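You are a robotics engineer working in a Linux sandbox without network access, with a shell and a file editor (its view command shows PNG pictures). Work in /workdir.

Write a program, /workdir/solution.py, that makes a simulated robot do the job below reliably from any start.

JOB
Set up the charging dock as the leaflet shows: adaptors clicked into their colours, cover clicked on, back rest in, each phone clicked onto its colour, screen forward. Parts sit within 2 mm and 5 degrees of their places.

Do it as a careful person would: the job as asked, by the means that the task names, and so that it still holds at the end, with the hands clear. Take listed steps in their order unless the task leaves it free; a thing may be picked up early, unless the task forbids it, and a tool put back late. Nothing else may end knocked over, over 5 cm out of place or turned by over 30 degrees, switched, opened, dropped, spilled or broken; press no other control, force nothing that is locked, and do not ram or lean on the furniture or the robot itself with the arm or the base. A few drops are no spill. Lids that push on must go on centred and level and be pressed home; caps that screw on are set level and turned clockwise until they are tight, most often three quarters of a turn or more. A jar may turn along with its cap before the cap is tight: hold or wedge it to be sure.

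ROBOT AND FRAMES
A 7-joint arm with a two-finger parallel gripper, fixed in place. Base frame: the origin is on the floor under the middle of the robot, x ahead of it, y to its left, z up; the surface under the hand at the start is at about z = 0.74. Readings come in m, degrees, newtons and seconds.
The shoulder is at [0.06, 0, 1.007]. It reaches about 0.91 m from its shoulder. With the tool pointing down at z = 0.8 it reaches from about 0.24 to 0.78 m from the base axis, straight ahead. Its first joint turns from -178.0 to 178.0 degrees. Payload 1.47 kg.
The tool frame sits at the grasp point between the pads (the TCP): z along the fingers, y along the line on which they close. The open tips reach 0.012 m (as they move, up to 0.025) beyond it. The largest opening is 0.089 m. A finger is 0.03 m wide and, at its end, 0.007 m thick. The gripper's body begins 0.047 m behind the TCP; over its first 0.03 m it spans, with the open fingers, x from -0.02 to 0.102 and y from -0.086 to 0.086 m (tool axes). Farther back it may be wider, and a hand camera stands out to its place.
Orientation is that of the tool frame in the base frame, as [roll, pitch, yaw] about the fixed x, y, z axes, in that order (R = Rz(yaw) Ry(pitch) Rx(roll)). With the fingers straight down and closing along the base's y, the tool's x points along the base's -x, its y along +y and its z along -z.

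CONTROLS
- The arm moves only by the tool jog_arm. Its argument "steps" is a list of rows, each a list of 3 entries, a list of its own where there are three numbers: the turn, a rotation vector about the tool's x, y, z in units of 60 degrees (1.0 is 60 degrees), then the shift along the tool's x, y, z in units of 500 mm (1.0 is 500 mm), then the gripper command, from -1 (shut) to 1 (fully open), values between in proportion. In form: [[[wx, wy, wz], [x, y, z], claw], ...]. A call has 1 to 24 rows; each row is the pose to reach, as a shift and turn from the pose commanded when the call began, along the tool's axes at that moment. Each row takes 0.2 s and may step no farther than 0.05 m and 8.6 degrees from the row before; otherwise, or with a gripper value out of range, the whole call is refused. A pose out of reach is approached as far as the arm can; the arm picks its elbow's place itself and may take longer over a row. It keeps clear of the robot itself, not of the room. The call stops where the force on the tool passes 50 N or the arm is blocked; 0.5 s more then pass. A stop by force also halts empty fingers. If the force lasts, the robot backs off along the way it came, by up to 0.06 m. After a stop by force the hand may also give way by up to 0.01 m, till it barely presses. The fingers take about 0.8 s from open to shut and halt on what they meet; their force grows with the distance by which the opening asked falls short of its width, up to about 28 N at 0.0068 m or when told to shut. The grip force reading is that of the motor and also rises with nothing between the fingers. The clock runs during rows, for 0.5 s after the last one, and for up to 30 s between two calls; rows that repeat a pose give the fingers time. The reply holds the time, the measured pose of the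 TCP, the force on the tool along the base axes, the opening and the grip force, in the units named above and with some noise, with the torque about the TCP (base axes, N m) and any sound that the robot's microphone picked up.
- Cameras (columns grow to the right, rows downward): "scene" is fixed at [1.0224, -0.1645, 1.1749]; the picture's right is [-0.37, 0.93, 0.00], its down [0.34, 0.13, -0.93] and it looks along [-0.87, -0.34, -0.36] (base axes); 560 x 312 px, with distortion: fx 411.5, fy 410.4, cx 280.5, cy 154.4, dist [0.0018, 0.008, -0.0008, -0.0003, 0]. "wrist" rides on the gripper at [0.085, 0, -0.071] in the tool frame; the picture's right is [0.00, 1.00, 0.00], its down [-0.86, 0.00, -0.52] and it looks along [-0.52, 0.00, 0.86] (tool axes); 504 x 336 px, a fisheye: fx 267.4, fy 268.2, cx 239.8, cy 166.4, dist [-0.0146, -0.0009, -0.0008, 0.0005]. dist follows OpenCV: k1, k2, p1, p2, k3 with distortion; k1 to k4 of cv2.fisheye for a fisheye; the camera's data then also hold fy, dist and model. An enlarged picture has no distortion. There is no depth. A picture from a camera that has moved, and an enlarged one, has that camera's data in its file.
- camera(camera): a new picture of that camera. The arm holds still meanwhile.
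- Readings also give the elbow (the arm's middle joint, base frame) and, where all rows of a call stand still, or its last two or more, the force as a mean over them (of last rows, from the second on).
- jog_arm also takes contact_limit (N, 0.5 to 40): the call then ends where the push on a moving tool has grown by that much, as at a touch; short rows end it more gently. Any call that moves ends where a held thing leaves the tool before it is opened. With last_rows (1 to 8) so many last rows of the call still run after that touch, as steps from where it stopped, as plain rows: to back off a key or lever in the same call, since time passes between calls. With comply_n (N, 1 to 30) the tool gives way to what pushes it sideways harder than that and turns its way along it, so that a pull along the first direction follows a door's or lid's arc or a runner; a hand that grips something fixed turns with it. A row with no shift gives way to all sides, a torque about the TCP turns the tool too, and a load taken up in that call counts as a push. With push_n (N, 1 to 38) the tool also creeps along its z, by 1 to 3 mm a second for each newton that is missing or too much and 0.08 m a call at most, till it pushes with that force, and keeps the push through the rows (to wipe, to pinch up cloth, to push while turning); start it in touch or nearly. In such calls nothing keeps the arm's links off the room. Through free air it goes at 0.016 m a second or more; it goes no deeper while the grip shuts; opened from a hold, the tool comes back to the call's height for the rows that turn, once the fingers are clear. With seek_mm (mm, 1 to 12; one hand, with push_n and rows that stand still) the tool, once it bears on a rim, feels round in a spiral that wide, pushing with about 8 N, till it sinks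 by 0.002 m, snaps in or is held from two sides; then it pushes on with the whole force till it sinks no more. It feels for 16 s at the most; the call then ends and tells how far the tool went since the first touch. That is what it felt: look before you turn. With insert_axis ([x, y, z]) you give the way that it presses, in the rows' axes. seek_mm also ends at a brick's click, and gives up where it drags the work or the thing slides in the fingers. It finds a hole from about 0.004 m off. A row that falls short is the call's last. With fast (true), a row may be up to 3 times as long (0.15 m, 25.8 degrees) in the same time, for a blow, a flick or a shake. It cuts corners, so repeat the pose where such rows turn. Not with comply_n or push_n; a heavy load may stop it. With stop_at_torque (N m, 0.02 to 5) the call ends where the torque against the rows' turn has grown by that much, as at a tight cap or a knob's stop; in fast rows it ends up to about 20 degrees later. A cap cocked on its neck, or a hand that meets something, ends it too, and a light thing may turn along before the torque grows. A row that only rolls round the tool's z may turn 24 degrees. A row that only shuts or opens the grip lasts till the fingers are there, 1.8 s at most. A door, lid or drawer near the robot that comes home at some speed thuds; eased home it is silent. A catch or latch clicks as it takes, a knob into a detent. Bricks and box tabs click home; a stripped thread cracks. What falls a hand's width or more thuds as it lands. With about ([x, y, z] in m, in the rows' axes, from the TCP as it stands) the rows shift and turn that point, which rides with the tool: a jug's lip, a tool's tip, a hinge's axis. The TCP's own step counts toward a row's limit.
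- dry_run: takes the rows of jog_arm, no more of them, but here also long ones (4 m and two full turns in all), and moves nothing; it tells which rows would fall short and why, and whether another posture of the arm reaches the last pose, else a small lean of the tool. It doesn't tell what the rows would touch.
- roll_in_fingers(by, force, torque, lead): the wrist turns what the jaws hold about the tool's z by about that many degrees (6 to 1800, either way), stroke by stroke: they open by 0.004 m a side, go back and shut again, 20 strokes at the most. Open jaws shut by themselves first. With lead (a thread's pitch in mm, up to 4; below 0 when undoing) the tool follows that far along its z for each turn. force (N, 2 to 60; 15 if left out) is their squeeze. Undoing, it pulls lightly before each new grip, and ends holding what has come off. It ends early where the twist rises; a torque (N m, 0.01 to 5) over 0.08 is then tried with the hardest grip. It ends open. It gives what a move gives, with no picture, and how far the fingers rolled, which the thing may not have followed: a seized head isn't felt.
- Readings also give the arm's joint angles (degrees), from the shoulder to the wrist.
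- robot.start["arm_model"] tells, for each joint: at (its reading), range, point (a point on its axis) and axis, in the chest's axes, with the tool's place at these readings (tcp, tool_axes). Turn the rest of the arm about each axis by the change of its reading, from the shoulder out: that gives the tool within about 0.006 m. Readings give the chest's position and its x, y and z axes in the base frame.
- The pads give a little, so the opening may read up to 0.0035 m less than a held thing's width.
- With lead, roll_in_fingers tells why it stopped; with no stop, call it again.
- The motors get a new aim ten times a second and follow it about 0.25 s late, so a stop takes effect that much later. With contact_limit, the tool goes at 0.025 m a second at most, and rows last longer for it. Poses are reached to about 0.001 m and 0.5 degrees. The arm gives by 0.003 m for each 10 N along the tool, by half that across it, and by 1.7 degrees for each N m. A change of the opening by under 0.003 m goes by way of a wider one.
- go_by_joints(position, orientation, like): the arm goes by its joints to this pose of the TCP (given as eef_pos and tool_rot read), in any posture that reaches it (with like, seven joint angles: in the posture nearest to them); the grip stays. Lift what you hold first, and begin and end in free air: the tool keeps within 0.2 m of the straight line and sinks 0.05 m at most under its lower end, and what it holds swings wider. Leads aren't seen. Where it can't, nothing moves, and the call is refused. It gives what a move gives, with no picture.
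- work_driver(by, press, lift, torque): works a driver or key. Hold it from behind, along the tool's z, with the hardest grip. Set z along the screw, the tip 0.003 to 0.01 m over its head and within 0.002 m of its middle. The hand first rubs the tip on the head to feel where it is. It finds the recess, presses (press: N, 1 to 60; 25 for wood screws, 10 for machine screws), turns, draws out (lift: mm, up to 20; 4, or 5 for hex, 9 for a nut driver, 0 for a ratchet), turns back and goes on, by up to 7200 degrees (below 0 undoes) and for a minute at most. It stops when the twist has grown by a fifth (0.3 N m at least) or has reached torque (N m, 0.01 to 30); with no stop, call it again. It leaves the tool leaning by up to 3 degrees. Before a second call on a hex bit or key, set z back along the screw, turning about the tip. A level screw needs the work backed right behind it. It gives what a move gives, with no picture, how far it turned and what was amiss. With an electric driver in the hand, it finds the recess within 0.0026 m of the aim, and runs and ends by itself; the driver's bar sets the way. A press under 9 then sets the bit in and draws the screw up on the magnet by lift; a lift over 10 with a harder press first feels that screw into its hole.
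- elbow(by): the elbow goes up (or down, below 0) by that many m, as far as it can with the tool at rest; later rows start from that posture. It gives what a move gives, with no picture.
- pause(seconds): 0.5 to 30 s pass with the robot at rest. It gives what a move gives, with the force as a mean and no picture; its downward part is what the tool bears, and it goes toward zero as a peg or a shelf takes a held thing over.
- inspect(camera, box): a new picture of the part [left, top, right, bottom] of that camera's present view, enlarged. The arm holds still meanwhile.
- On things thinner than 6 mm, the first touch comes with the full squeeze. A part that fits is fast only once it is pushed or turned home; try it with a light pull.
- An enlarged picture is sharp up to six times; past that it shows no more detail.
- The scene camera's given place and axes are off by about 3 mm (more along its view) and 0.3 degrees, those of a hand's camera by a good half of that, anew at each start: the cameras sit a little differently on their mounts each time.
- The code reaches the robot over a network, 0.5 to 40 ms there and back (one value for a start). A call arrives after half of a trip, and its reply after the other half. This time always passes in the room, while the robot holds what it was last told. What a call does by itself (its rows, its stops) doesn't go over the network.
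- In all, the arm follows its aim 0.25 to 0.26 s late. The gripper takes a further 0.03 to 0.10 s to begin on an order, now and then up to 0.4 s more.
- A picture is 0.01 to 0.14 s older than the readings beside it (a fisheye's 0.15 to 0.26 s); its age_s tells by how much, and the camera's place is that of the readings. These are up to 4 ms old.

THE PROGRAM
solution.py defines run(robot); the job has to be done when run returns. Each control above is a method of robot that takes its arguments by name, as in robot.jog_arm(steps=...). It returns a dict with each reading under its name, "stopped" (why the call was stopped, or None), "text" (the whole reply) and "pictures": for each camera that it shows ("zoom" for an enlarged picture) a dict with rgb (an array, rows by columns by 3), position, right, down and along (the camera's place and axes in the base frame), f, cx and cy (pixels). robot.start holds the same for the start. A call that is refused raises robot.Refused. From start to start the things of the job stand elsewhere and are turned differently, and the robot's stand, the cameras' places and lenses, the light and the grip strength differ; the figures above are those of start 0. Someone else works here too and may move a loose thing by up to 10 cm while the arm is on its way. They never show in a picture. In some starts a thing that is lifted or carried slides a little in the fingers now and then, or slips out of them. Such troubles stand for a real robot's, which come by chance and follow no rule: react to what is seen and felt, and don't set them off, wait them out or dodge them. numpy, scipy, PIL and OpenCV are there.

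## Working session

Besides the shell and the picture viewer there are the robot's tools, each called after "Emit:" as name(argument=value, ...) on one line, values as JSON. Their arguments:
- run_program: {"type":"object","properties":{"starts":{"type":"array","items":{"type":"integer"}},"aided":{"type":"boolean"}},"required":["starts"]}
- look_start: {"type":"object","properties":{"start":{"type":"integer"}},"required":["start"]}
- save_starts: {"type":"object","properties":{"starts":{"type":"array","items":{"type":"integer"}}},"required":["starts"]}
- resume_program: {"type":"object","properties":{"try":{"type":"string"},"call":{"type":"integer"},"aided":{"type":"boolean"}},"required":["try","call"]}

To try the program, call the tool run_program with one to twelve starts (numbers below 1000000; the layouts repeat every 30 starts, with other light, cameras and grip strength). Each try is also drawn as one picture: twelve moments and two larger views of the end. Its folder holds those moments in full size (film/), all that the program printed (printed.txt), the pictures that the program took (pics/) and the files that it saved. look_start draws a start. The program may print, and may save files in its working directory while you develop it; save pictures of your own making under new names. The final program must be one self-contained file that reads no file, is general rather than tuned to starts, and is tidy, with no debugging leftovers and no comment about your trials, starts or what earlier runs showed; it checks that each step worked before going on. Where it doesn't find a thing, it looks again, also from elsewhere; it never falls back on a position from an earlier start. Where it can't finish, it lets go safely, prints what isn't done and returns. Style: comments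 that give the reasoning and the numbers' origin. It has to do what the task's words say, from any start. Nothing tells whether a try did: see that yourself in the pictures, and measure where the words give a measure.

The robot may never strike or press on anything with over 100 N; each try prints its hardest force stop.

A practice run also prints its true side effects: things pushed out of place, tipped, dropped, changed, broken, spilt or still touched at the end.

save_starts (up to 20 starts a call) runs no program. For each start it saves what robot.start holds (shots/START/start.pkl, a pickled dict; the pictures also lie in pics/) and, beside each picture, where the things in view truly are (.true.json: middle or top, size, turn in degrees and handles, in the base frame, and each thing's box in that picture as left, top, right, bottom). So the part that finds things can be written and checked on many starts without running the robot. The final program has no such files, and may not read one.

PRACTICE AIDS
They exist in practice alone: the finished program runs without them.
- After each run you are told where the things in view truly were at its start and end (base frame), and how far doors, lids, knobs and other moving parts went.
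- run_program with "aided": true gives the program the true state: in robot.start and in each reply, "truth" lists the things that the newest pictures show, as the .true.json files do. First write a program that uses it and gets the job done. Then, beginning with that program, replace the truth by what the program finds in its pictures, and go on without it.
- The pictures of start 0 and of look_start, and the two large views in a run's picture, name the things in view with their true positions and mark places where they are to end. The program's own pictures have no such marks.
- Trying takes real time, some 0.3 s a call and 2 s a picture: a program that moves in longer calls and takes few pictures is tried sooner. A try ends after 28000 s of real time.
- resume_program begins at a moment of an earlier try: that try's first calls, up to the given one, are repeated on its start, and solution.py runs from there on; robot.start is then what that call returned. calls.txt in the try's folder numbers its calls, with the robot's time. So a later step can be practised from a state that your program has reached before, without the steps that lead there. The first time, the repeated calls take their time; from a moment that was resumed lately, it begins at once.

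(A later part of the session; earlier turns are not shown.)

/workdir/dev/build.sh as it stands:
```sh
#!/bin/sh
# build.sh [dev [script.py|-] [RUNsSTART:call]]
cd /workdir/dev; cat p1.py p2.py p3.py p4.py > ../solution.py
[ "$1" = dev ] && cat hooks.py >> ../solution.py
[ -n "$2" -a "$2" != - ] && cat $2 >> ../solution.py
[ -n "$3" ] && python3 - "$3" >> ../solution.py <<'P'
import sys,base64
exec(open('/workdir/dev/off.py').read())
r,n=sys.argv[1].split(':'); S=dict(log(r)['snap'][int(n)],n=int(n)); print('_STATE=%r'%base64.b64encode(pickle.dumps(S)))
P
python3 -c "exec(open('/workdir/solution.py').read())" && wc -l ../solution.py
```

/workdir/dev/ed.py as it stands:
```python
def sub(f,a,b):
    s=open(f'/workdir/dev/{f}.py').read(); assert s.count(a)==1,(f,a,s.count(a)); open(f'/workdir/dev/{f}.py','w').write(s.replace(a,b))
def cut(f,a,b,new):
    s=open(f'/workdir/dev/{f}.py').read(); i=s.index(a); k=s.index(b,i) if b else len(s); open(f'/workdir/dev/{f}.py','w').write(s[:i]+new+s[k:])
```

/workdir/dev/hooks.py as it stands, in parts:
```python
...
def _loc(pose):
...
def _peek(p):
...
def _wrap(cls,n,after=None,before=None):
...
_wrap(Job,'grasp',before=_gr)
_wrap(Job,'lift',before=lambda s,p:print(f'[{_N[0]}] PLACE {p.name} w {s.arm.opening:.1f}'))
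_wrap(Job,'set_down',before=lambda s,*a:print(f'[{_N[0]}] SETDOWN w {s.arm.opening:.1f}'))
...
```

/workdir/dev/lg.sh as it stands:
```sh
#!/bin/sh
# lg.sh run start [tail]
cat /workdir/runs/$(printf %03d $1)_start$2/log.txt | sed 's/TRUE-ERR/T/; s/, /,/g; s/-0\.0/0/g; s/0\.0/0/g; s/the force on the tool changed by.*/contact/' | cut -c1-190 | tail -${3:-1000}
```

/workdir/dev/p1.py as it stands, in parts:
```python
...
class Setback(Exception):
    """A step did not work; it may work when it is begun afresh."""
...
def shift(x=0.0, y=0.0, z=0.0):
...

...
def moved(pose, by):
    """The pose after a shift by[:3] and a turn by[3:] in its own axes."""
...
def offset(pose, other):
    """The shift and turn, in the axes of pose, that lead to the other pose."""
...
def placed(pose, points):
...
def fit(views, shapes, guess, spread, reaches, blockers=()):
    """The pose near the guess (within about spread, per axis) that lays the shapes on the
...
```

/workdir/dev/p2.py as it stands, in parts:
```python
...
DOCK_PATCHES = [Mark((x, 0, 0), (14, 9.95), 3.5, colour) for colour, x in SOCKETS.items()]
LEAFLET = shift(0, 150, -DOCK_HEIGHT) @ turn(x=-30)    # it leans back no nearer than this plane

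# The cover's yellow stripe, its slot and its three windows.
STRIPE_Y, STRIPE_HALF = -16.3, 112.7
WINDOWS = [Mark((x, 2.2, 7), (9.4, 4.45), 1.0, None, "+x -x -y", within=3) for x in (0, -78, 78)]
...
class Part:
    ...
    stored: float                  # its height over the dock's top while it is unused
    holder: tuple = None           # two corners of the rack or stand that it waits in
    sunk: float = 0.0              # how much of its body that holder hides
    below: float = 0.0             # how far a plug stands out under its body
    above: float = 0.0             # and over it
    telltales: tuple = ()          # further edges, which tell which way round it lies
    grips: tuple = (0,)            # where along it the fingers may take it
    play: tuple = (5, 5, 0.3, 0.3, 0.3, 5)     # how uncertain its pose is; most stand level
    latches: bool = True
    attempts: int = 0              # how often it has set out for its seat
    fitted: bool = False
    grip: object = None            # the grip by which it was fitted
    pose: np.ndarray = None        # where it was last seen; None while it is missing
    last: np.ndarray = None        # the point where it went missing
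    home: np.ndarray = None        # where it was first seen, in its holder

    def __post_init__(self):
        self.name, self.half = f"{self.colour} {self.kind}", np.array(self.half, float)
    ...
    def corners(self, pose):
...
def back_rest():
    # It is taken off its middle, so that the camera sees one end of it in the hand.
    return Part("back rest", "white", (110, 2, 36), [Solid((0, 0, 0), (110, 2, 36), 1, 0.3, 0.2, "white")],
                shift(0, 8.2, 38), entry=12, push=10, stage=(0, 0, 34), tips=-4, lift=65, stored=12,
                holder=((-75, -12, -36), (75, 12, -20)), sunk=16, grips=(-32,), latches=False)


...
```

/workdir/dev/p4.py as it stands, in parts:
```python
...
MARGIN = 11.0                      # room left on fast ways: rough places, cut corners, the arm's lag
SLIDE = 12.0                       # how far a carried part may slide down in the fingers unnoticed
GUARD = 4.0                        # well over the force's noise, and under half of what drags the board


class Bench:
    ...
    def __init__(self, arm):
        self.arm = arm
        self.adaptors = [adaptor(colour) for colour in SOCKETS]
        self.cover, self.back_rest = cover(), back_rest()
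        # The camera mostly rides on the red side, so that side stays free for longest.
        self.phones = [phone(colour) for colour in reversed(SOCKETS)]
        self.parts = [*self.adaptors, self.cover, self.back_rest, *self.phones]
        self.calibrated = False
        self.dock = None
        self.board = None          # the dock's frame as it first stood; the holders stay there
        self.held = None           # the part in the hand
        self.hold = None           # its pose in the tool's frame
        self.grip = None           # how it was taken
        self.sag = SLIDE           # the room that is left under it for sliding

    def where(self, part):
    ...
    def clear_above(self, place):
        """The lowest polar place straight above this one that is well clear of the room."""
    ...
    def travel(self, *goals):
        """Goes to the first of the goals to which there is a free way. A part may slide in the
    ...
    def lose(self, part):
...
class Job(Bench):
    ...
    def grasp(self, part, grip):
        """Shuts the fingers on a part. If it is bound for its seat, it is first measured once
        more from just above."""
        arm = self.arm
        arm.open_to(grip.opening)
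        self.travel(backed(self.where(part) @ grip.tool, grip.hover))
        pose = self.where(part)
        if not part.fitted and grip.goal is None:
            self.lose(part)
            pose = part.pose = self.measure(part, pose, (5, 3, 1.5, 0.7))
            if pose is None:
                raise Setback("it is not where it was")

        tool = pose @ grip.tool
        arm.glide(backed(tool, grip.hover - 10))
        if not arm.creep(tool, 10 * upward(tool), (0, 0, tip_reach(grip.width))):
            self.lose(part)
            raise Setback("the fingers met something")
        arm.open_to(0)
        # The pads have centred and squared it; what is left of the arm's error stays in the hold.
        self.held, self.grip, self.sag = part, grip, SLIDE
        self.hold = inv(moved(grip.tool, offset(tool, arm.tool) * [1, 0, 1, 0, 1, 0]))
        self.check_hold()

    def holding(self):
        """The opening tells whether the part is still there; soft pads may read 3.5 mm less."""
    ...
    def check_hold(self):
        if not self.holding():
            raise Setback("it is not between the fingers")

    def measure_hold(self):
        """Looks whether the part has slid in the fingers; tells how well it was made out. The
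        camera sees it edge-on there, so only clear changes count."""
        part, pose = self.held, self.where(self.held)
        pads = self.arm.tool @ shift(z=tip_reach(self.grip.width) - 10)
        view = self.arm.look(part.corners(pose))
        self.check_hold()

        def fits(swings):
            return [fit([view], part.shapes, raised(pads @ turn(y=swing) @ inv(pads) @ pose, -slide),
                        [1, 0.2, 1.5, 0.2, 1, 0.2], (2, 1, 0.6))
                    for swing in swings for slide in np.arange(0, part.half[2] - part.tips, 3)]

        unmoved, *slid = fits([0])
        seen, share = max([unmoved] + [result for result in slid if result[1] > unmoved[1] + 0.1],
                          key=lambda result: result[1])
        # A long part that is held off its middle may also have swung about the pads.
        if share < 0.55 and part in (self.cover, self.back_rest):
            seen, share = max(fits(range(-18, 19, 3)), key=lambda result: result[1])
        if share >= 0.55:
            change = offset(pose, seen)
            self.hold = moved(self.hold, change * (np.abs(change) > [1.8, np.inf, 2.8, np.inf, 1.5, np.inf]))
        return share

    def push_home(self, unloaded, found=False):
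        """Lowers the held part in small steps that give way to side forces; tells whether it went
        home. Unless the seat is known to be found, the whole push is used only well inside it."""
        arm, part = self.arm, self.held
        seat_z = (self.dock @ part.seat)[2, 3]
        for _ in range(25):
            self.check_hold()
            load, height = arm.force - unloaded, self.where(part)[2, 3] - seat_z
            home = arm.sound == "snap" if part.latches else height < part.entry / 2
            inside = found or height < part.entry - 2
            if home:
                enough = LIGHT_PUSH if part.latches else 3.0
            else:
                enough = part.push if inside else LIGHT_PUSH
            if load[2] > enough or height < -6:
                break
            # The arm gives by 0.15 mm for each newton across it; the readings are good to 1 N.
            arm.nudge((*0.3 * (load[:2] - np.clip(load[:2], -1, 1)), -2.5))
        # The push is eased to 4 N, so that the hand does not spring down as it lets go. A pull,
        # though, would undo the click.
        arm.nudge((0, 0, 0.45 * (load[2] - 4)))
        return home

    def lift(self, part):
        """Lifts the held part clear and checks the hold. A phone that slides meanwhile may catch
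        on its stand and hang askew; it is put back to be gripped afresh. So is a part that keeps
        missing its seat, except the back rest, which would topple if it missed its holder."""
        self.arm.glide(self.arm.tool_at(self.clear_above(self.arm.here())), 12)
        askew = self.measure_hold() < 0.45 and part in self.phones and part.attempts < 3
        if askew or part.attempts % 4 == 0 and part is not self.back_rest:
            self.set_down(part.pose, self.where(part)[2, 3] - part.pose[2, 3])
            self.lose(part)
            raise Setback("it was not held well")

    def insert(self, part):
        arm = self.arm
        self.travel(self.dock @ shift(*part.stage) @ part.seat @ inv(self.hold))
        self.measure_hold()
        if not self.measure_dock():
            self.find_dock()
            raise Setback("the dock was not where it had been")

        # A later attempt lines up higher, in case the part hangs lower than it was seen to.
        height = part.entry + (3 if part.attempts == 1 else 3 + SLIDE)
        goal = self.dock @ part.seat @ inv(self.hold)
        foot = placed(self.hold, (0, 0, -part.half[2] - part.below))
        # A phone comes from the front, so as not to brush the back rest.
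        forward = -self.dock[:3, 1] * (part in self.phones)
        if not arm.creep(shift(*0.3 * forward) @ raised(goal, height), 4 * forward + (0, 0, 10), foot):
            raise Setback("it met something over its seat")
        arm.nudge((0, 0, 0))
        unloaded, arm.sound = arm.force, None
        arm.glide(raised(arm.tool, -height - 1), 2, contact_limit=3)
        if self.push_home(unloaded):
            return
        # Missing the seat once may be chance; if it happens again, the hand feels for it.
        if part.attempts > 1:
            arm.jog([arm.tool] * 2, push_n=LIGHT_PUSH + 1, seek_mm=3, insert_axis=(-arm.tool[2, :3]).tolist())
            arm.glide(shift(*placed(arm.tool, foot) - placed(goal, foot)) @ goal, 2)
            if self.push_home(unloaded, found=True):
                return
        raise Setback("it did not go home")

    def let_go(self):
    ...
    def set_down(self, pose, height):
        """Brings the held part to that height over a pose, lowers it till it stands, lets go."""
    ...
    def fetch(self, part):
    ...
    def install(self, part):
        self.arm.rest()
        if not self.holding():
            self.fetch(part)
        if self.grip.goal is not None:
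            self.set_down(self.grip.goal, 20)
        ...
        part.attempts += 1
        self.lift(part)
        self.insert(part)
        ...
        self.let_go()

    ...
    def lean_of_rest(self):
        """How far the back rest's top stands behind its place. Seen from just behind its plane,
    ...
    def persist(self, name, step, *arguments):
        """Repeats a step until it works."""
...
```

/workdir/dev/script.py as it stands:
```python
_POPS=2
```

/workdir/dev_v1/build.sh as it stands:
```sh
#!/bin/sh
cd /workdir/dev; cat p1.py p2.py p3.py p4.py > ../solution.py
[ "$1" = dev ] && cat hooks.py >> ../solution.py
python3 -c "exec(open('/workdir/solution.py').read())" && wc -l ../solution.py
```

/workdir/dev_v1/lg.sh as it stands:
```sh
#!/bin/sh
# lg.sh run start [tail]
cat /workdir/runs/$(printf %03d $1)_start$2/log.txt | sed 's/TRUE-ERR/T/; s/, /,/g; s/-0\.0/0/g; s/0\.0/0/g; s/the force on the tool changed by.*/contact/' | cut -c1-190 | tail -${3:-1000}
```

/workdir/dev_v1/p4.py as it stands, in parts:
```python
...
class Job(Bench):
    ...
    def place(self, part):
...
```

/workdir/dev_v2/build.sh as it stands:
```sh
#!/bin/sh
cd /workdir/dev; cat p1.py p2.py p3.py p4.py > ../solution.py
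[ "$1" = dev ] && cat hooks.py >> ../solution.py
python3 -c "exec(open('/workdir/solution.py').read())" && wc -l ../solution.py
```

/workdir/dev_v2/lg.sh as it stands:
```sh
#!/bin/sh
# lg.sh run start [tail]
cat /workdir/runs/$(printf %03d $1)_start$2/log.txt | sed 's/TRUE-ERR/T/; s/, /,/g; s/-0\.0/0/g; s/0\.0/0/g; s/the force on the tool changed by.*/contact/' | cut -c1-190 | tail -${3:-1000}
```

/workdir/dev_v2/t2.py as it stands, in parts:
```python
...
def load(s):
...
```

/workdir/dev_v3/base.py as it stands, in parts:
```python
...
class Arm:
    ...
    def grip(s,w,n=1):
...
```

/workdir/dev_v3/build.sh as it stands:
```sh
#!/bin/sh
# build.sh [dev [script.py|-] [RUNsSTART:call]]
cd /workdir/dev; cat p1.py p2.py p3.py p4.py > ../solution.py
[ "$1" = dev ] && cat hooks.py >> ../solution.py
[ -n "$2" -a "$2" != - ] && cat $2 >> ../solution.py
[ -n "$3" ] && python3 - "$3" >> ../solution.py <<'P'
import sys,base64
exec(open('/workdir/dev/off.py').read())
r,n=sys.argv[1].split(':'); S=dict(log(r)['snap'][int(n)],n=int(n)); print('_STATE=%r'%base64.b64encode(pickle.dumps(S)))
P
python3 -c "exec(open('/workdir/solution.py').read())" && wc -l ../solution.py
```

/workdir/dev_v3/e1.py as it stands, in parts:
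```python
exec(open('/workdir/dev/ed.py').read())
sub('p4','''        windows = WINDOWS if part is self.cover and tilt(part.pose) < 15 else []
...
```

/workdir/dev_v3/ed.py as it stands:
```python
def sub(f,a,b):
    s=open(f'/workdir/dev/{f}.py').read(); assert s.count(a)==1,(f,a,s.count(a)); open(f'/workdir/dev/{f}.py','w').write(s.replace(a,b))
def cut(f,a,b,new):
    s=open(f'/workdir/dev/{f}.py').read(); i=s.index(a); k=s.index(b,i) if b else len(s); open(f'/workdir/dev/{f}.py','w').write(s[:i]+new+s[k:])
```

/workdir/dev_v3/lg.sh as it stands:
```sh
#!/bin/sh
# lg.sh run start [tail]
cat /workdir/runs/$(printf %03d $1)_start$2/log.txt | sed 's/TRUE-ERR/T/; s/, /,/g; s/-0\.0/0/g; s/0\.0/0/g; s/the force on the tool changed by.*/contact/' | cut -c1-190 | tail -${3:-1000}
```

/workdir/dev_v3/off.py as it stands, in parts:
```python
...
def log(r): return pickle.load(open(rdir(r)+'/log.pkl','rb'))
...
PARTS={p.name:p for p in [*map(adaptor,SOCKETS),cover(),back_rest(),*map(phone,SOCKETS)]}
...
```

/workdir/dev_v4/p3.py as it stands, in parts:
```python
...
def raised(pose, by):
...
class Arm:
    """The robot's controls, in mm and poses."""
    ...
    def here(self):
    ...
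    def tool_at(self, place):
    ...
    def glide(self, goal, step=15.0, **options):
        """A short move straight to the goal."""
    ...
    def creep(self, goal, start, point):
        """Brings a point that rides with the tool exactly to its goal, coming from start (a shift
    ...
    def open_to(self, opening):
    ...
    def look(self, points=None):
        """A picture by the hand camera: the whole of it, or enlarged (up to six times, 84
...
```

```bash
cd /workdir
cat > /tmp/e.py <<'E'
exec(open('/workdir/dev/ed.py').read())
sub('p2','''    # It is taken off its middle, so that the camera sees one end of it in the hand.
''','''    # It is taken off its middle, so that the camera sees one end of it in the hand. Once it has
    # toppled it offers no grip, so it is held as deep as its holder allows and carried low.
''')
sub('p2','''entry=12, push=10, stage=(0, 0, 34), tips=-4, lift=65, stored=12,
                holder=((-75, -12, -36), (75, 12, -20)), sunk=16, grips=(-32,), latches=False)''',
'''entry=12, push=10, stage=(0, 0, 30), tips=-17, lift=65, stored=12,
                holder=((-75, -12, -36), (75, 12, -20)), sunk=16, grips=(-32,), sag=0, latches=False)''')
sub('p2','''    latches: bool = True
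''','''    sag: float = SLIDE             # the room that is left under it on the way
    latches: bool = True
''')
sub('p4','''SLIDE = 12.0                       # how far a carried part may slide down in the fingers unnoticed
''','')
sub('p2','''LEAFLET = shift''','''LEAFLET = shift''')
sub('p2','''
# The cover's yellow stripe''','''SLIDE = 12.0                       # how far a carried part may slide down in the fingers unnoticed

# The cover's yellow stripe''')
sub('p4','self.held, self.grip, self.sag = part, grip, SLIDE','self.held, self.grip, self.sag = part, grip, part.sag')
sub('p4','self.sag = SLIDE           # the room','self.sag = 0.0             # the room')
E
python3 /tmp/e.py; sed -n 1,62p dev/plan.py; cat dev/script_fault.py | head -60
```

```text
# offline planner test with a teleporting arm
exec(open('/workdir/dev/off.py').read())
import multiprocessing as mp
def truth(k):
    T={}
    for f in glob.glob(f'/workdir/shots/{k}/**/*.true.json',recursive=True):
        d=json.load(open(f)); d=d if isinstance(d,list) else d.get('things',d)
        for t in d: T[t['name']]=t
    return T
class Fake(Arm):
    def __init__(s,st):
        s.note(st); s.shoulder=np.multiply(st['chest position'],1000)+[60,0,0]; s.lens=st['pictures']['wrist']; s.mount=inv(s.tool)@View(s.lens).given; s.legs=0
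    def follow(s,tools,**o):
        for t in tools:
            st=offset(s.tool,t); assert norm(st[:3])<50 and norm(st[3:])<8.6,st
            s.tool=t; s.joints[6]=s.polar(t,s.joints[6])[3]
        s.legs+=1; s.near=min(getattr(s,'near',999),s.polar(s.tool)[0]); return True
    def untwist(s): pass
    def open_to(s,o): s.opening=o
HOME={'red adaptor':(-215,50),'green adaptor':(-215,-70),'blue adaptor':(-215,-10),'white back rest':(0,98),'blue phone':(232,-10),'green phone':(195,-88),'red phone':(269,68)}
def one(k):
    st=pickle.load(open(f'/workdir/shots/{k}/start.pkl','rb')); T=truth(k); a=Fake(st); j=Job(a); out=[]; t0=time.time()
    D=tpose(T,'dock')
    if D is None:
        D=next((tpose(T,n.replace('white ',''))@shift(-h[0],-h[1]) for n,h in HOME.items() if tpose(T,n.replace('white ','')) is not None),None)
        if D is None: return f'{k} no truth'
        D[2,3]=772
    j.dock=j.board=D
    def tr(tag,f):
        try: return f()
        except Setback as e: out.append(f'FAIL {tag}: {e}')
    a.roll_to(np.clip(a.here()[3],-120,120))
    tr('find',lambda:j.aim(placed(D,(0,-30,0)),330,180,20))
    for yaw,lean in ((180,31),(90,0),(0,10)): tr('cal',lambda:j.aim(placed(D,(0,-15,0)),255,yaw,lean))
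    for x,y,yaw in ((-130,-55,90),(150,-55,90),(0,-200,180),(-260,20,180),(240,-130,180),(-220,-180,180),(0,50,180)): tr(f'sv{x}',lambda:j.aim(placed(D,(x,y,0)),330,yaw,25))
    for p in j.parts:
        p.pose=p.home=D@shift(*HOME[p.name],p.stored) if p.name in HOME else tpose(T,'cover')
    c=np.mean([p.pose[:3,3] for p in j.phones],axis=0); tr('screens',lambda:j.aim(c-170*D[:3,1],280,180,31))
    for p in j.parts:
        if p.pose is None: out.append('no cover truth'); p.fitted=True; continue
        G=j.plan_grip(p,p.pose)
        if G is None: out.append('NOGRIP '+p.name); p.fitted=True; continue
        g=G.tool; j.grip=G
        lean=round(np.degrees(np.arccos(-g[2,2])))
        if lean or g[0,0]>0: out.append(f'{p.name[:1]}{p.kind[:2]}:{lean}{"f"*int(g[0,0]>0)}')
        a.opening=G.opening; tr('hover '+p.name,lambda:j.travel(raised(p.pose@g,G.hover)))
        sv=a.tool.copy(),a.joints.copy(),p.pose; p.pose=None
        tr('lost '+p.name,lambda:j.aim(placed(D,(-130,-55,0)),330,90,25)); a.tool,a.joints,p.pose=sv
        a.glide(p.pose@g); a.opening=G.width; j.held,j.hold=p,inv(g); a.glide(raised(a.tool,p.sunk+12))
        tr('stage '+p.name,lambda:j.travel(D@shift(*p.stage)@p.seat@g))
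        sv=a.tool.copy(),a.joints.copy(); tr('finddock '+p.name,lambda:j.aim(placed(D,(0,-30,0)),330,180,20)); tr('back '+p.name,lambda:j.travel(raised(p.pose@g,p.lift))); a.tool,a.joints=sv
        a.glide(D@p.seat@g); p.fitted=True; j.let_go()
    tr('final',lambda:j.aim(placed(D@j.back_rest.seat,(0,4,36)),220,180,25)); e=placed(inv(D)@a.tool@a.mount,(0,0,0))
    if abs(e[1]-12.2)>1: out.append(f'eye {e.round(0)}')
    j.lean_of_rest=lambda:4; a.creep=lambda *x:True
    try: j.set_rest_upright()
    except Setback as e:
        if 'leant' not in str(e): out.append(f'FAIL upright {e}')
    return f'{k} {time.time()-t0:.0f}s legs {a.legs} r {a.near:.0f} '+' | '.join(out)
if __name__=='__main__':
    with mp.Pool(2) as P:
        for l in P.imap(one,[int(x) for x in sys.argv[1:]] or range(30)): print(l)

_PLAN=[([-27.7, -0.8, -2.5, 112.1, 0.0, 68.7, 149.8], {'A': 0}), ([-36.9, -8.9, 2.3, 110.2, 0.3, 78.7, 145.2], {'B': 0}), ([64.1, -3.3, 1.2, 102.8, 0.1, 80.4, -114.7], {'C': 0}), ([43.2, -16.2, 1.6, 128.6, 0.5, 67.6, -135.4], {'white back rest': ((0, 50, 72), (0, 0, 0))}), ([-31.7, 1.0, -2.6, 107.3, 0.1, 71.7, 145.6], {'white back rest': ((0, 8, 72), (0, 0, 0))}), ([87.4, -37.4, -66.8, 118.2, -34.5, 80.5, -147.9], {'blue phone': ((78, -12, 100), (0, 0, 0))}), ([-71.6, 2.1, 28.2, 99.6, -1.0, 78.5, 136.8], {'green phone': ((100, -70, 90), (0, 0, 0))}), ([-78.1, 2.6, 33.2, 103.5, -1.5, 74.3, 135.5], {'red phone': ((-78, -12, 100), (0, 0, 0))}), ([61.3, -8.4, 0.4, 104.3, 0.1, 84.1, -118.3], {'blue phone': ((160, -30, 90), (8, 0, 0))})]
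_DROP={}
_wrap(Job,'__init__',lambda s,r,a:_DROP.update(min(_PLAN,key=lambda e:norm(np.subtract(e[0],a.robot.start['joint angles'])))[1]))
_insert=Job.insert
def _drop_insert(j,p):
    if p.name not in _DROP: return _insert(j,p)
    at,by=_DROP.pop(p.name)
    j.travel(*(j.board@shift(*at)@shift(z=h)@turn(z=y)@turn(*by)@inv(j.hold) for h in (0,10,20) for y in (0,180,90,-90)))
    j.arm.open_to(j.grip.width+25); j.arm.glide(backed(j.arm.tool,40)); print('DROP',p.name,at,by,'call',_N[0]); _peek(p); j.lose(p)
    raise Setback('dropped')
Job.insert=_drop_insert
_wrap(Job,'plan_shove',lambda s,r,p:print(f'[{_N[0]}] SHOVE',_loc(p.pose),'from',_loc(r[0]),'by',(s.board[:3,:3].T@r[1]).round().tolist()))
_inst=Job.install; _DONE=set()
def _f_install(j,p):
    first=p.name not in _DONE; _DONE.add(p.name)
    if 'A' in _DROP and first:
        if p.name in ('green adaptor','green phone'): j.dock=j.dock@shift(40,-30)@turn(z=8); print('FAULT dock belief')
        if p is j.cover: p.pose=shift(*j.board[:3,:3]@(-70,-50,0))@p.pose@turn(z=15); print('FAULT cover belief')
    _inst(j,p)
    if 'C' in _DROP and p.name in ('green phone','green adaptor'):
        q=j.phones[0] if p.kind=='phone' else j.adaptors[0]
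        j.grasp(q,q.grip); j.arm.glide(raised(j.arm.tool,6),1); print('FAULT pulled',q.name,j.arm.sound); j.arm.glide(raised(j.arm.tool,-2),1); j.let_go(); _peek(q)
Job.install=_f_install
_grasp=Job.grasp
def _f_grasp(j,p,g):
    _grasp(j,p,g)
    if 'B' in _DROP and p.name in ('red adaptor','dark cover','white back rest','green phone'): j.hold=j.hold@shift(0,-1.8 if p.kind!='phone' else 1.8,0); print('FAULT hold')
Job.grasp=_f_grasp
```

```bash
cd /workdir; sed -i 's/j.held,j.hold=p,inv(g); a.glide/j.held,j.hold,j.sag=p,inv(g),p.sag; a.glide/' dev/plan.py; time python3 dev/plan.py | cut -c1-110
cat > dev/script_rest.py <<'E'

# the rest alone: emulate a slide by easing the fingers for a moment after so many mm of carrying
_AT={}
def _SCRIPT(j):
    for p in j.parts[:4]: j.persist(p.name,j.install,p)
    j.persist('rest',j.install,j.back_rest); j.lean_of_rest(); _peek(j.back_rest)
E
```

```text
0 3s legs 158 r 349 rad:30 | bad:10 | wba:0f
1 3s legs 160 r 368 rad:20
2 2s legs 160 r 340 
3 3s legs 156 r 316 
4 3s legs 159 r 357 rad:20
5 3s legs 158 r 341 
6 4s legs 163 r 367 rad:20 | wba:0f
7 3s legs 155 r 365 rad:10
8 4s legs 168 r 325 
9 3s legs 154 r 360 rad:20
10 4s legs 160 r 369 rad:20
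11 3s legs 160 r 322 rad:30 | bad:10 | wba:0f
12 5s legs 158 r 379 rad:25 | bad:10 | wba:0f
13 4s legs 158 r 356 rad:20
14 3s legs 158 r 333 rad:10
15 4s legs 160 r 370 rad:20 | dco:0f
16 3s legs 156 r 352 rad:10
17 5s legs 158 r 339 rad:25 | bad:10 | wba:0f
18 3s legs 152 r 344 rad:10 | dco:10
19 4s legs 159 r 402 rad:25 | bad:10 | wba:0f
20 3s legs 157 r 357 rad:20
21 3s legs 156 r 359 rad:20
22 2s legs 157 r 377 rad:10
23 3s legs 158 r 339 
24 4s legs 159 r 369 rad:20
25 3s legs 155 r 364 rad:10 | dco:25
26 3s legs 160 r 360 rad:30 | bad:10 | wba:0f
27 3s legs 159 r 340 dco:0f
28 5s legs 163 r 306 rad:20
29 3s legs 158 r 358 rad:20
real	0m50.745s
user	1m38.315s
sys	0m0.203s
```

```bash
cd /workdir; cat > dev/script_rest.py <<'E'

_Y=[Y0]
_fol=Arm.follow
def _ease_follow(s,tools,**o):
    j=_J[0]
    if _Y and j.held is j.back_rest and o:
        far=[k for k,t in enumerate(tools) if _loc(t@j.hold)[1]<_Y[0]]
        if far:
            k=far[0]+1; _Y.pop(); _fol(s,tools[:k],**o); s.open_to(7); s.open_to(0); print('EASED at',_loc(s.tool@j.hold)[:3],s.opening); _peek(j.held)
            return _fol(s,tools[k:],**o) if k<len(tools) else True
    return _fol(s,tools,**o)
Arm.follow=_ease_follow
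def _SCRIPT(j):
    j.persist('rest',j.install,j.back_rest); j.persist('rest',j.mend,'back rest'); j.lean_of_rest(); _peek(j.back_rest); print(_loc(j.dock),j.arm.latched)
E
sed 's/Y0/62/' dev/script_rest.py > dev/script.py; sh dev/build.sh dev script.py 54s39:205
```

```text
1712 ../solution.py
```

Emit:
resume_program(try="054_start39", call=205, aided=true)

```text
start 39: the program ran to its end; ended at 320 s after 60 calls; force stops 0; side effects: none; picture: runs/055_start39/film.png
truly, at the start (base frame, m): white back rest middle [0.696, 0.25, 0.784], turned -90.0 degrees; red adaptor middle [0.648, 0.465, 0.766], turned -90.0 degrees; green adaptor middle [0.528, 0.465, 0.766], turned -90.0 degrees; blue adaptor middle [0.588, 0.465, 0.766], turned -90.0 degrees; dark dock cover middle [0.414, 0.253, 0.753], turned -172.0 degrees; red cased phone middle [0.666, -0.019, 0.812], turned -90.0 degrees; green cased phone middle [0.51, 0.055, 0.812], turned -90.0 degrees; blue cased phone middle [0.588, 0.018, 0.812], turned -90.0 degrees
truly, at the end (base frame, m): white back rest middle [0.606, 0.25, 0.81], turned -90.0 degrees; red adaptor middle [0.598, 0.329, 0.777], turned -90.0 degrees; green adaptor middle [0.598, 0.251, 0.777], turned -90.0 degrees; blue adaptor middle [0.598, 0.173, 0.777], turned -90.0 degrees; dark dock cover middle [0.596, 0.25, 0.779], turned -90.0 degrees; red cased phone middle [0.666, -0.019, 0.812], turned -90.0 degrees; green cased phone middle [0.51, 0.055, 0.812], turned -90.0 degrees; blue cased phone middle [0.588, 0.018, 0.812], turned -90.0 degrees; white charging dock middle [0.598, 0.25, 0.76], turned -90.0 degrees; grey work board middle [0.588, 0.25, 0.755], turned -90.0 degrees; dock leaflet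 middle [0.856, 0.314, 0.873], turned -94.0 degrees
EASED at [-1.0, 52.8, 54.8] 3.9
   now at [-2.9, 52.4, 12.4, -0.0, -0.0, -0.9] 0
rest, attempt 1: the arm was stopped on its way
slide white back rest [0.0, 0.0, -37.8, -0.0, -2.8, -0.0] TRUE-ERR [1.1, -0.9, 4.8, 0.2, -2.4, -0.1] tilt 1
lean 0.6
   now at [0.2, 8.4, 38.4, -0.0, -0.0, 0.1] 0
calls 265 real 375
```

```bash
cd /workdir; sh dev/lg.sh 55 39 60
```

```text
[207] PICK white back rest [-0.5,97.5,12.0,0.1,0,0] tips [-32.0,0,-17.0] w 4.0 20 polar [695.0,24.0,792.0,-66.0,0,0]
  [214] measure white back rest share 1.00 d [0.4,1.1,0,0,0,-0.1] T [-0.1,0.2,-0.4,0.1,0,-0.2] tilt 0
    [223] creep True [0.3,0.3,-0.4] [-0.2,0.1,0.3]
[224] PLACE white back rest w 3.8
  [227] hold white back rest 0.75 of 18 [74,0,0,40,38,37,37,36,0,0,0,0,0,0] best [-0.3,0.2,0.5,-0.2,-0.2,-0.3] used [0,0,0,0,0,0] T [0.1,-0.2,0,0,0,0.5] tilt 0
EASED at [-1.0,52.8,54.8] 3.9
   now at [-2.9,52.4,12.4,0,0,-0.9] 0
    [232] stopped in row 2: contact
rest,attempt 1: the arm was stopped on its way
[233] PLACE white back rest w 3.9
  [236] hold white back rest 0.83 of 252 [27,36,38,40,20,0,0,20,25,0,20,25,0,14] best [0,0,-37.5,-0.2,-2.7,-0.2] used [0,0,-37.8,0,-2.8,0] T [1.1,-0.9,4.8,0.2,-2.4,-0.1] tilt 1
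slide white back rest [0,0,-37.8,0,-2.8,0] T [1.1,-0.9,4.8,0.2,-2.4,-0.1] tilt 1
  [241] hold white back rest 0.71 of 18 [71,57,44,11,72,55,62,62,58,55,45,40,37,34] best [0.2,0.1,-11.0,0,-0.2,-0.2] used [0,0,0,0,0,0] T [1.7,-0.6,5.1,0.2,0.1,-0.2] tilt 3
  [242] measure_dock dock share 1.00 d [0.1,-0.2,0,0,0,0] T [-0.2,0,-0.4,0,0,-0.2] tilt 0
    [248] creep True [-0.2,0.4,-0.3] [0.1,-0.2,0]
    [249] nudge [0,0,0] off [-0.3,0.3,26.9,-0.1,-0.2,0] F [-0.1,-0.3,-0.8]
    [250] stopped in row 10: contact
    [251] nudge [0,0,-2.5] off [-1.0,0.5,11.4,-0.1,0.2,0] F [0.7,-0.5,2.7]
    [252] nudge [0,0,-2.5] off [-0.9,1.1,11.3,-0.1,0.2,0] F [1.4,-1.3,5.6]
    [253] nudge [0,-0.1,-2.5] off [-0.9,1.6,11.3,0.1,0.2,0] F [1.7,-1.8,8.6]
    [254] nudge [0,0,2.4] off [-1.0,1.5,11.3,0.1,0.2,0] F [1.3,-0.8,7.0]
    [255] stopped in row 2: it sank and bears again,or is held from two sides; the commanded pose is now the measured o
    [257] nudge [-0.1,0,-2.5] off [2.2,1.8,5.8,-0.1,-0.9,0.2] F [-2.2,-1.2,4.6]
    [258] nudge [0,0,0.6] off [2.3,1.8,6.1,-0.2,-0.8,0.2] F [-2.9,-1.5,3.7]
  [263] measure_dock dock share 1.00 d [0,-0.3,0,0,0,0] T [-0.2,-0.3,-0.4,0,0,-0.2] tilt 0
[264] lean 0.6 T [-0.2,-0.1,-0.4,0,0,-0.2] tilt 0
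lean 0.6
   now at [0.2,8.4,38.4,0,0,0.1] 0
[0.1,0.1,0,0,0,-0.1] 4
calls 265 real 375
```

```bash
cd /workdir; cat > /tmp/e.py <<'E'
exec(open('/workdir/dev/ed.py').read())
cut('p4','    def measure_hold(self):','    def push_home(','''    def measure_hold(self):
        """Looks how far the part has slid in the fingers: without end, if it cannot be made out.
        The camera sees it edge-on there, so only clear changes count."""
        part, pose = self.held, self.where(self.held)
        view = self.arm.look(part.corners(pose))
        self.check_hold()
        unmoved, *slid = [fit([view], part.shapes, raised(pose, -slide), [1, 0.2, 1.5, 0.2, 1, 0.2], (2, 1, 0.6))
                          for slide in np.arange(0, part.half[2] - part.tips, 3)]
        seen, share = max([unmoved] + [result for result in slid if result[1] > unmoved[1] + 0.1],
                          key=lambda result: result[1])
        if share < 0.55:
            return np.inf
        change = offset(pose, seen)
        self.hold = moved(self.hold, change * (np.abs(change) > [1.8, np.inf, 2.8, np.inf, 1.5, np.inf]))
        return norm((self.grip.tool @ self.hold)[:3, 3])

    def level_rest(self):
        """Renews the grip on the back rest without letting it topple: it is stood on the dock
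        behind the cover, and the fingers, barely open, slide down on it to their place."""
        arm, rest = self.arm, self.back_rest
        tool = self.dock @ shift(0, 32, rest.half[2]) @ self.grip.tool
        self.hold, self.sag = inv(self.grip.tool), rest.half[2] - rest.tips - MARGIN
        self.travel(raised(tool, self.sag + MARGIN))
        arm.glide(tool, 3, contact_limit=2)
        self.check_hold()
        arm.open_to(self.grip.width + 3)
        arm.glide(tool, 5, contact_limit=GUARD)
        arm.open_to(0)
        self.sag = rest.sag

''')
cut('p4','    def lift(self, part):','    def insert(','''    def lift(self, part, fresh):
        """Lifts the held part clear and sees to it that it is held well. A phone that slides by
        over 25 mm as it is picked up is still in its stand, maybe askew, and is gripped afresh.
        So is a part that keeps missing its seat."""
        self.arm.glide(self.arm.tool_at(self.clear_above(self.arm.here())), 12)
        slid = self.measure_hold()
        if part is self.back_rest:
            if slid > 6 or not fresh:
                self.level_rest()
        elif part.attempts % 4 == 0 or part in self.phones and fresh and slid > 25 and part.attempts < 4:
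            self.set_down(part.pose, self.where(part)[2, 3] - part.pose[2, 3])
            self.lose(part)
            raise Setback("it was not held well")

''')
sub('p4','''        if not self.holding():
            self.fetch(part)
''','''        fresh = not self.holding()
        if fresh:
            self.fetch(part)
''')
sub('p4','self.lift(part)','self.lift(part, fresh)')
sub('hooks',"_wrap(Job,'lift',before=lambda s,p:","_wrap(Job,'level_rest',lambda s,r:print(f'[{_N[0]}] LEVELLED',s.arm.opening) or _peek(s.held) or print('   believed',_loc(s.where(s.held))))\n_wrap(Job,'lift',before=lambda s,p,f:")
E
python3 /tmp/e.py; grep -n "def set_down" -A8 dev/p4.py; sed 's/Y0/62/' dev/script_rest.py > dev/script.py; sh dev/build.sh dev script.py 54s39:205
```

```text
588:    def set_down(self, pose, height):
589-        """Brings the held part to that height over a pose, lowers it till it stands, lets go."""
590-        tool = pose @ inv(self.hold)
591-        self.travel(raised(tool, height))
592-        self.arm.glide(raised(tool, -3), 2, contact_limit=2)
593-        self.check_hold()
594-        self.let_go()
595-
596-    def fetch(self, part):
1723 ../solution.py
```

Emit:
resume_program(try="054_start39", call=205, aided=true)

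```text
start 39: the program ran to its end; ended at 311 s after 68 calls; force stops 0; side effects: none; picture: runs/056_start39/film.png
truly, at the start (base frame, m): white back rest middle [0.696, 0.25, 0.784], turned -90.0 degrees; red adaptor middle [0.648, 0.465, 0.766], turned -90.0 degrees; green adaptor middle [0.528, 0.465, 0.766], turned -90.0 degrees; blue adaptor middle [0.588, 0.465, 0.766], turned -90.0 degrees; dark dock cover middle [0.414, 0.253, 0.753], turned -172.0 degrees; red cased phone middle [0.666, -0.019, 0.812], turned -90.0 degrees; green cased phone middle [0.51, 0.055, 0.812], turned -90.0 degrees; blue cased phone middle [0.588, 0.018, 0.812], turned -90.0 degrees
truly, at the end (base frame, m): white back rest middle [0.606, 0.251, 0.81], turned -90.0 degrees; red adaptor middle [0.598, 0.329, 0.777], turned -90.0 degrees; green adaptor middle [0.598, 0.251, 0.777], turned -90.0 degrees; blue adaptor middle [0.598, 0.173, 0.777], turned -90.0 degrees; dark dock cover middle [0.596, 0.25, 0.779], turned -90.0 degrees; red cased phone middle [0.666, -0.019, 0.812], turned -90.0 degrees; green cased phone middle [0.51, 0.055, 0.812], turned -90.0 degrees; blue cased phone middle [0.588, 0.018, 0.812], turned -90.0 degrees; white charging dock middle [0.598, 0.25, 0.76], turned -90.0 degrees; grey work board middle [0.588, 0.25, 0.755], turned -90.0 degrees; dock leaflet middle [0.856, 0.314, 0.873], turned -94.0 degrees
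EASED at [-1.4, 55.0, 56.8] 3.9
   now at [-3.9, 55.4, 12.4, -0.0, -0.0, 0.1] 0
rest, attempt 1: the arm was stopped on its way
slide white back rest [-0.0, -0.0, -33.8, -0.0, 0.0, -0.0] TRUE-ERR [1.5, -3.3, 11.1, 0.2, -0.2, -0.2] tilt 5
   now at [-1.8, 32.4, 36.4, -0.0, -0.0, 0.1] 0
lean 0.7
   now at [-0.8, 8.4, 38.4, -0.0, -0.0, 0.1] 0
calls 273 real 97
```

```bash
cd /workdir; sh dev/lg.sh 56 39 60
```

```text
[207] PICK white back rest [-0.5,97.5,12.0,0.1,0,0] tips [-32.0,0,-17.0] w 4.0 20 polar [695.0,24.0,792.0,-66.0,0,0]
  [214] measure white back rest share 1.00 d [0.6,1.1,0,0,0,-0.1] T [0.1,0.3,-0.4,0.1,0,-0.2] tilt 0
    [220] creep True [0.2,-0.1,0.4] [0.2,0.1,0]
[221] PLACE white back rest w 3.9
  [224] hold white back rest 0.33 of 18 [73,72,0,40,38,37,36,32,30,20,0,0,0,0] best [-0.5,0.3,0.4,-0.1,-0.2,-0.3] used [0,0,0,0,0,0] T [0.3,0.3,-0.4,-0.1,0,-0.2] tilt 0
EASED at [-1.4,55.0,56.8] 3.9
   now at [-3.9,55.4,12.4,0,0,0.1] 0
    [229] stopped in row 2: contact
rest,attempt 1: the arm was stopped on its way
[230] PLACE white back rest w 4.3
  [233] hold white back rest 33.94 of 18 [15,18,19,19,18,32,41,40,37,49,58,59,0,14] best [0,0,-33.8,0,-0.3,0.1] used [0,0,-33.8,0,0,0] T [1.5,-3.3,11.1,0.2,-0.2,-0.2] tilt 5
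slide white back rest [0,0,-33.8,0,0,0] T [1.5,-3.3,11.1,0.2,-0.2,-0.2] tilt 5
    [237] stopped in row 4: contact
[240] LEVELLED 3.9
   now at [-1.8,32.4,36.4,0,0,0.1] 0
   believed [-0.1,32.1,35.8,0,0.1,-0.1]
  [245] hold white back rest 00 of 18 [81,75,68,46,45,45,0,0,0,20,0,19,16,14] best [-1.8,0.2,0.3,-0.1,0,-0.3] used [0,0,0,0,0,0] T [1.9,0.5,-0.5,0,0.1,-0.2] tilt 0
  [246] measure_dock dock share 0.99 d [0.3,-0.2,0,0,0,0] T [-0.1,0,-0.4,0,0,-0.3] tilt 0
    [257] creep True [-1.0,0.2,0.7] [-0.2,-0.2,0.1]
    [258] nudge [0,0,0] off [-0.9,0.1,27.7,0.2,-0.2,-0.1] F [-0.2,-0.1,-0.9]
    [259] stopped in row 11: contact
    [260] nudge [0,0,-2.5] off [0.2,-0.2,9.8,0.4,0.2,0] F [2.2,-0.2,1.8]
    [261] nudge [0,-0.4,-2.5] off [0.5,0,9.2,0.4,0.4,0] F [3.5,-1.0,4.1]
    [262] nudge [0,-0.8,-2.5] off [0.9,-0.1,8.3,0.4,0.5,0] F [3.4,-1.3,6.3]
    [263] nudge [-0.1,-0.8,-2.5] off [0.9,-0.5,1.0,0.4,0,0.2] F [0.3,2.1,-0.3]
    [264] nudge [0.4,0,-2.5] off [0.9,-0.4,-0.2,0.3,-0.1,0.1] F [-0.3,0.3,1.5]
    [265] nudge [0,0,-2.5] off [1.0,-0.4,-0.2,0.4,-0.1,0.1] F [-0.4,0,4.6]
    [266] nudge [0,0,0.7] off [0.9,-0.2,-0.2,0.3,-0.1,0.1] F [0.9,-1.6,5.4]
  [271] measure_dock dock share 1.00 d [0,-0.3,0,0,0,0.1] T [-0.1,-0.2,-0.4,0,0,-0.1] tilt 0
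[272] lean 0.7 T [0.9,0,-0.4,0,0,-0.1] tilt 0
lean 0.7
   now at [-0.8,8.4,38.4,0,0,0.1] 0
[0.2,0.1,0,0,0,0] 4
calls 273 real 97
```

```bash
cd /workdir; cat > dev/t10.py <<'E'
exec(open('/workdir/dev/off.py').read())
import collections
S=collections.defaultdict(list)
for d in glob.glob('/workdir/runs/05[1456]_start*')+glob.glob('/workdir/runs/044_start*'):
    L=pickle.load(open(d+'/log.pkl','rb')); seen=set()
    for e in L['fits']:
        if e['who'] in ('measure_hold','<listcomp>','fits') and e['n'] not in seen:
            seen.add(e['n'])
            if e['share']>0.55 and e['true'][0] is not None and e['true'][1]<3:
                t=offset(e['guess'],e['true'][0]); m=offset(e['guess'],e['pose'])
                if abs(t[2])<2.5 and norm(t[:3])<6: S[PARTS[e['name']].kind].append((m[0],t[0],m[2],t[2],m[4]))
for k,v in S.items():
    v=np.array(v); print(k,len(v),'true x sd %.2f'%v[:,1].std(),'meas x mean %.2f sd %.2f'%(v[:,0].mean(),v[:,0].std()),'err mean %.2f sd %.2f max %.2f'%((v[:,0]-v[:,1]).mean(),(v[:,0]-v[:,1]).std(),np.abs(v[:,0]-v[:,1]).max()),'corr %.2f'%np.corrcoef(v[:,0],v[:,1])[0,1],'pitch sd %.2f max %.2f'%(v[:,4].std(),np.abs(v[:,4]).max()))
E
python3 dev/t10.py
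```

```text
adaptor 70 true x sd 0.47 meas x mean 0.35 sd 0.29 err mean 0.50 sd 0.49 max 1.60 corr 0.25 pitch sd 0.05 max 0.25
cover 44 true x sd 0.55 meas x mean -0.02 sd 0.24 err mean -0.20 sd 0.48 max 1.45 corr 0.47 pitch sd 0.14 max 0.40
back rest 59 true x sd 0.57 meas x mean -0.10 sd 0.43 err mean -0.14 sd 0.46 max 1.30 corr 0.62 pitch sd 0.14 max 0.51
phone 153 true x sd 0.52 meas x mean -0.03 sd 0.25 err mean 0.04 sd 0.44 max 1.09 corr 0.53 pitch sd 0.11 max 0.38
```

```bash
cd /workdir; python3 - <<'E'
exec(open('/workdir/dev/ed.py').read())
sub('p4','[1.8, np.inf, 2.8','[1.2, np.inf, 2.8')
E
cat > dev/script_rest.py <<'E'

_Y=[]
_fol=Arm.follow
def _ease_follow(s,tools,**o):
    j=_J[0]
    if _Y and j.held is j.back_rest and (o or _Y[0]>100):
        far=[k for k,t in enumerate(tools) if _loc(t@j.hold)[1]<_Y[0]]
        if far:
            k=far[0]+1 if _Y[0]<100 else len(tools); _Y.pop(); _fol(s,tools[:k],**o); s.open_to(7); s.open_to(0); print('EASED at',_loc(s.tool@j.hold)[:3],s.opening); _peek(j.held)
            return _fol(s,tools[k:],**o) if k<len(tools) else True
    return _fol(s,tools,**o)
Arm.follow=_ease_follow
def _SCRIPT(j):
    r=j.back_rest; home=r.pose
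    for y in YS:
        _Y.append(y); r.attempts=0
        j.persist('rest',j.install,r); j.persist('rest',j.mend,'back rest'); j.lean_of_rest(); _peek(r); print('DONE',y,_loc(j.dock),j.arm.latched,r.attempts)
        j.grasp(r,r.grip); r.fitted=False; j.arm.glide(raised(j.arm.tool,30)); j.travel(raised(home@inv(j.hold),30))
        j.arm.creep(raised(home@inv(j.hold),19),(0,0,10),placed(j.hold,(0,0,-36))); j.arm.glide(raised(home@inv(j.hold),-1),2,contact_limit=3); j.let_go(); _peek(r)
E
sed 's/YS/(200,95,75,42,20)/' dev/script_rest.py > dev/script.py; sh dev/build.sh dev script.py 54s39:205
```

```text
1728 ../solution.py
```

Emit:
resume_program(try="054_start39", call=205, aided=true)

```text
start 39: the program ran to its end; ended at 1488 s after 1027 calls; force stops 0; side effects: none; picture: runs/057_start39/film.png
truly, at the start (base frame, m): white back rest middle [0.696, 0.25, 0.784], turned -90.0 degrees; red adaptor middle [0.648, 0.465, 0.766], turned -90.0 degrees; green adaptor middle [0.528, 0.465, 0.766], turned -90.0 degrees; blue adaptor middle [0.588, 0.465, 0.766], turned -90.0 degrees; dark dock cover middle [0.414, 0.253, 0.753], turned -172.0 degrees; red cased phone middle [0.666, -0.019, 0.812], turned -90.0 degrees; green cased phone middle [0.51, 0.055, 0.812], turned -90.0 degrees; blue cased phone middle [0.588, 0.018, 0.812], turned -90.0 degrees
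truly, at the end (base frame, m): white back rest middle [0.653, 0.293, 0.768], turned -90.0 degrees; red adaptor middle [0.598, 0.328, 0.777], turned -90.0 degrees; green adaptor middle [0.598, 0.25, 0.777], turned -90.0 degrees; blue adaptor middle [0.598, 0.172, 0.777], turned -90.0 degrees; dark dock cover middle [0.596, 0.25, 0.779], turned -90.0 degrees; red cased phone middle [0.666, -0.019, 0.812], turned -90.0 degrees; green cased phone middle [0.51, 0.055, 0.812], turned -90.0 degrees; blue cased phone middle [0.588, 0.018, 0.812], turned -90.0 degrees; white charging dock middle [0.598, 0.25, 0.76], turned -90.0 degrees; grey work board middle [0.588, 0.25, 0.755], turned -90.0 degrees; dock leaflet middle [0.856, 0.314, 0.873], turned -94.0 degrees
rest, attempt 9: it is not to be seen
rest, attempt 10: it is not where it was
EASED at [-1.3, 66.4, 89.1] 0.0
   now at [-0.9, 53.4, -2.6, -0.0, -0.0, 0.1] 56
rest, attempt 11: it is not between the fingers
rest, attempt 12: there was no free grip
rest, attempt 13: it is not to be seen
rest, attempt 14: it is not to be seen
rest, attempt 15: it is not to be seen
Traceback (most recent call last):
<run_path>.Setback: rest: no success in 15 attempts
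calls 1232 real 1441
```

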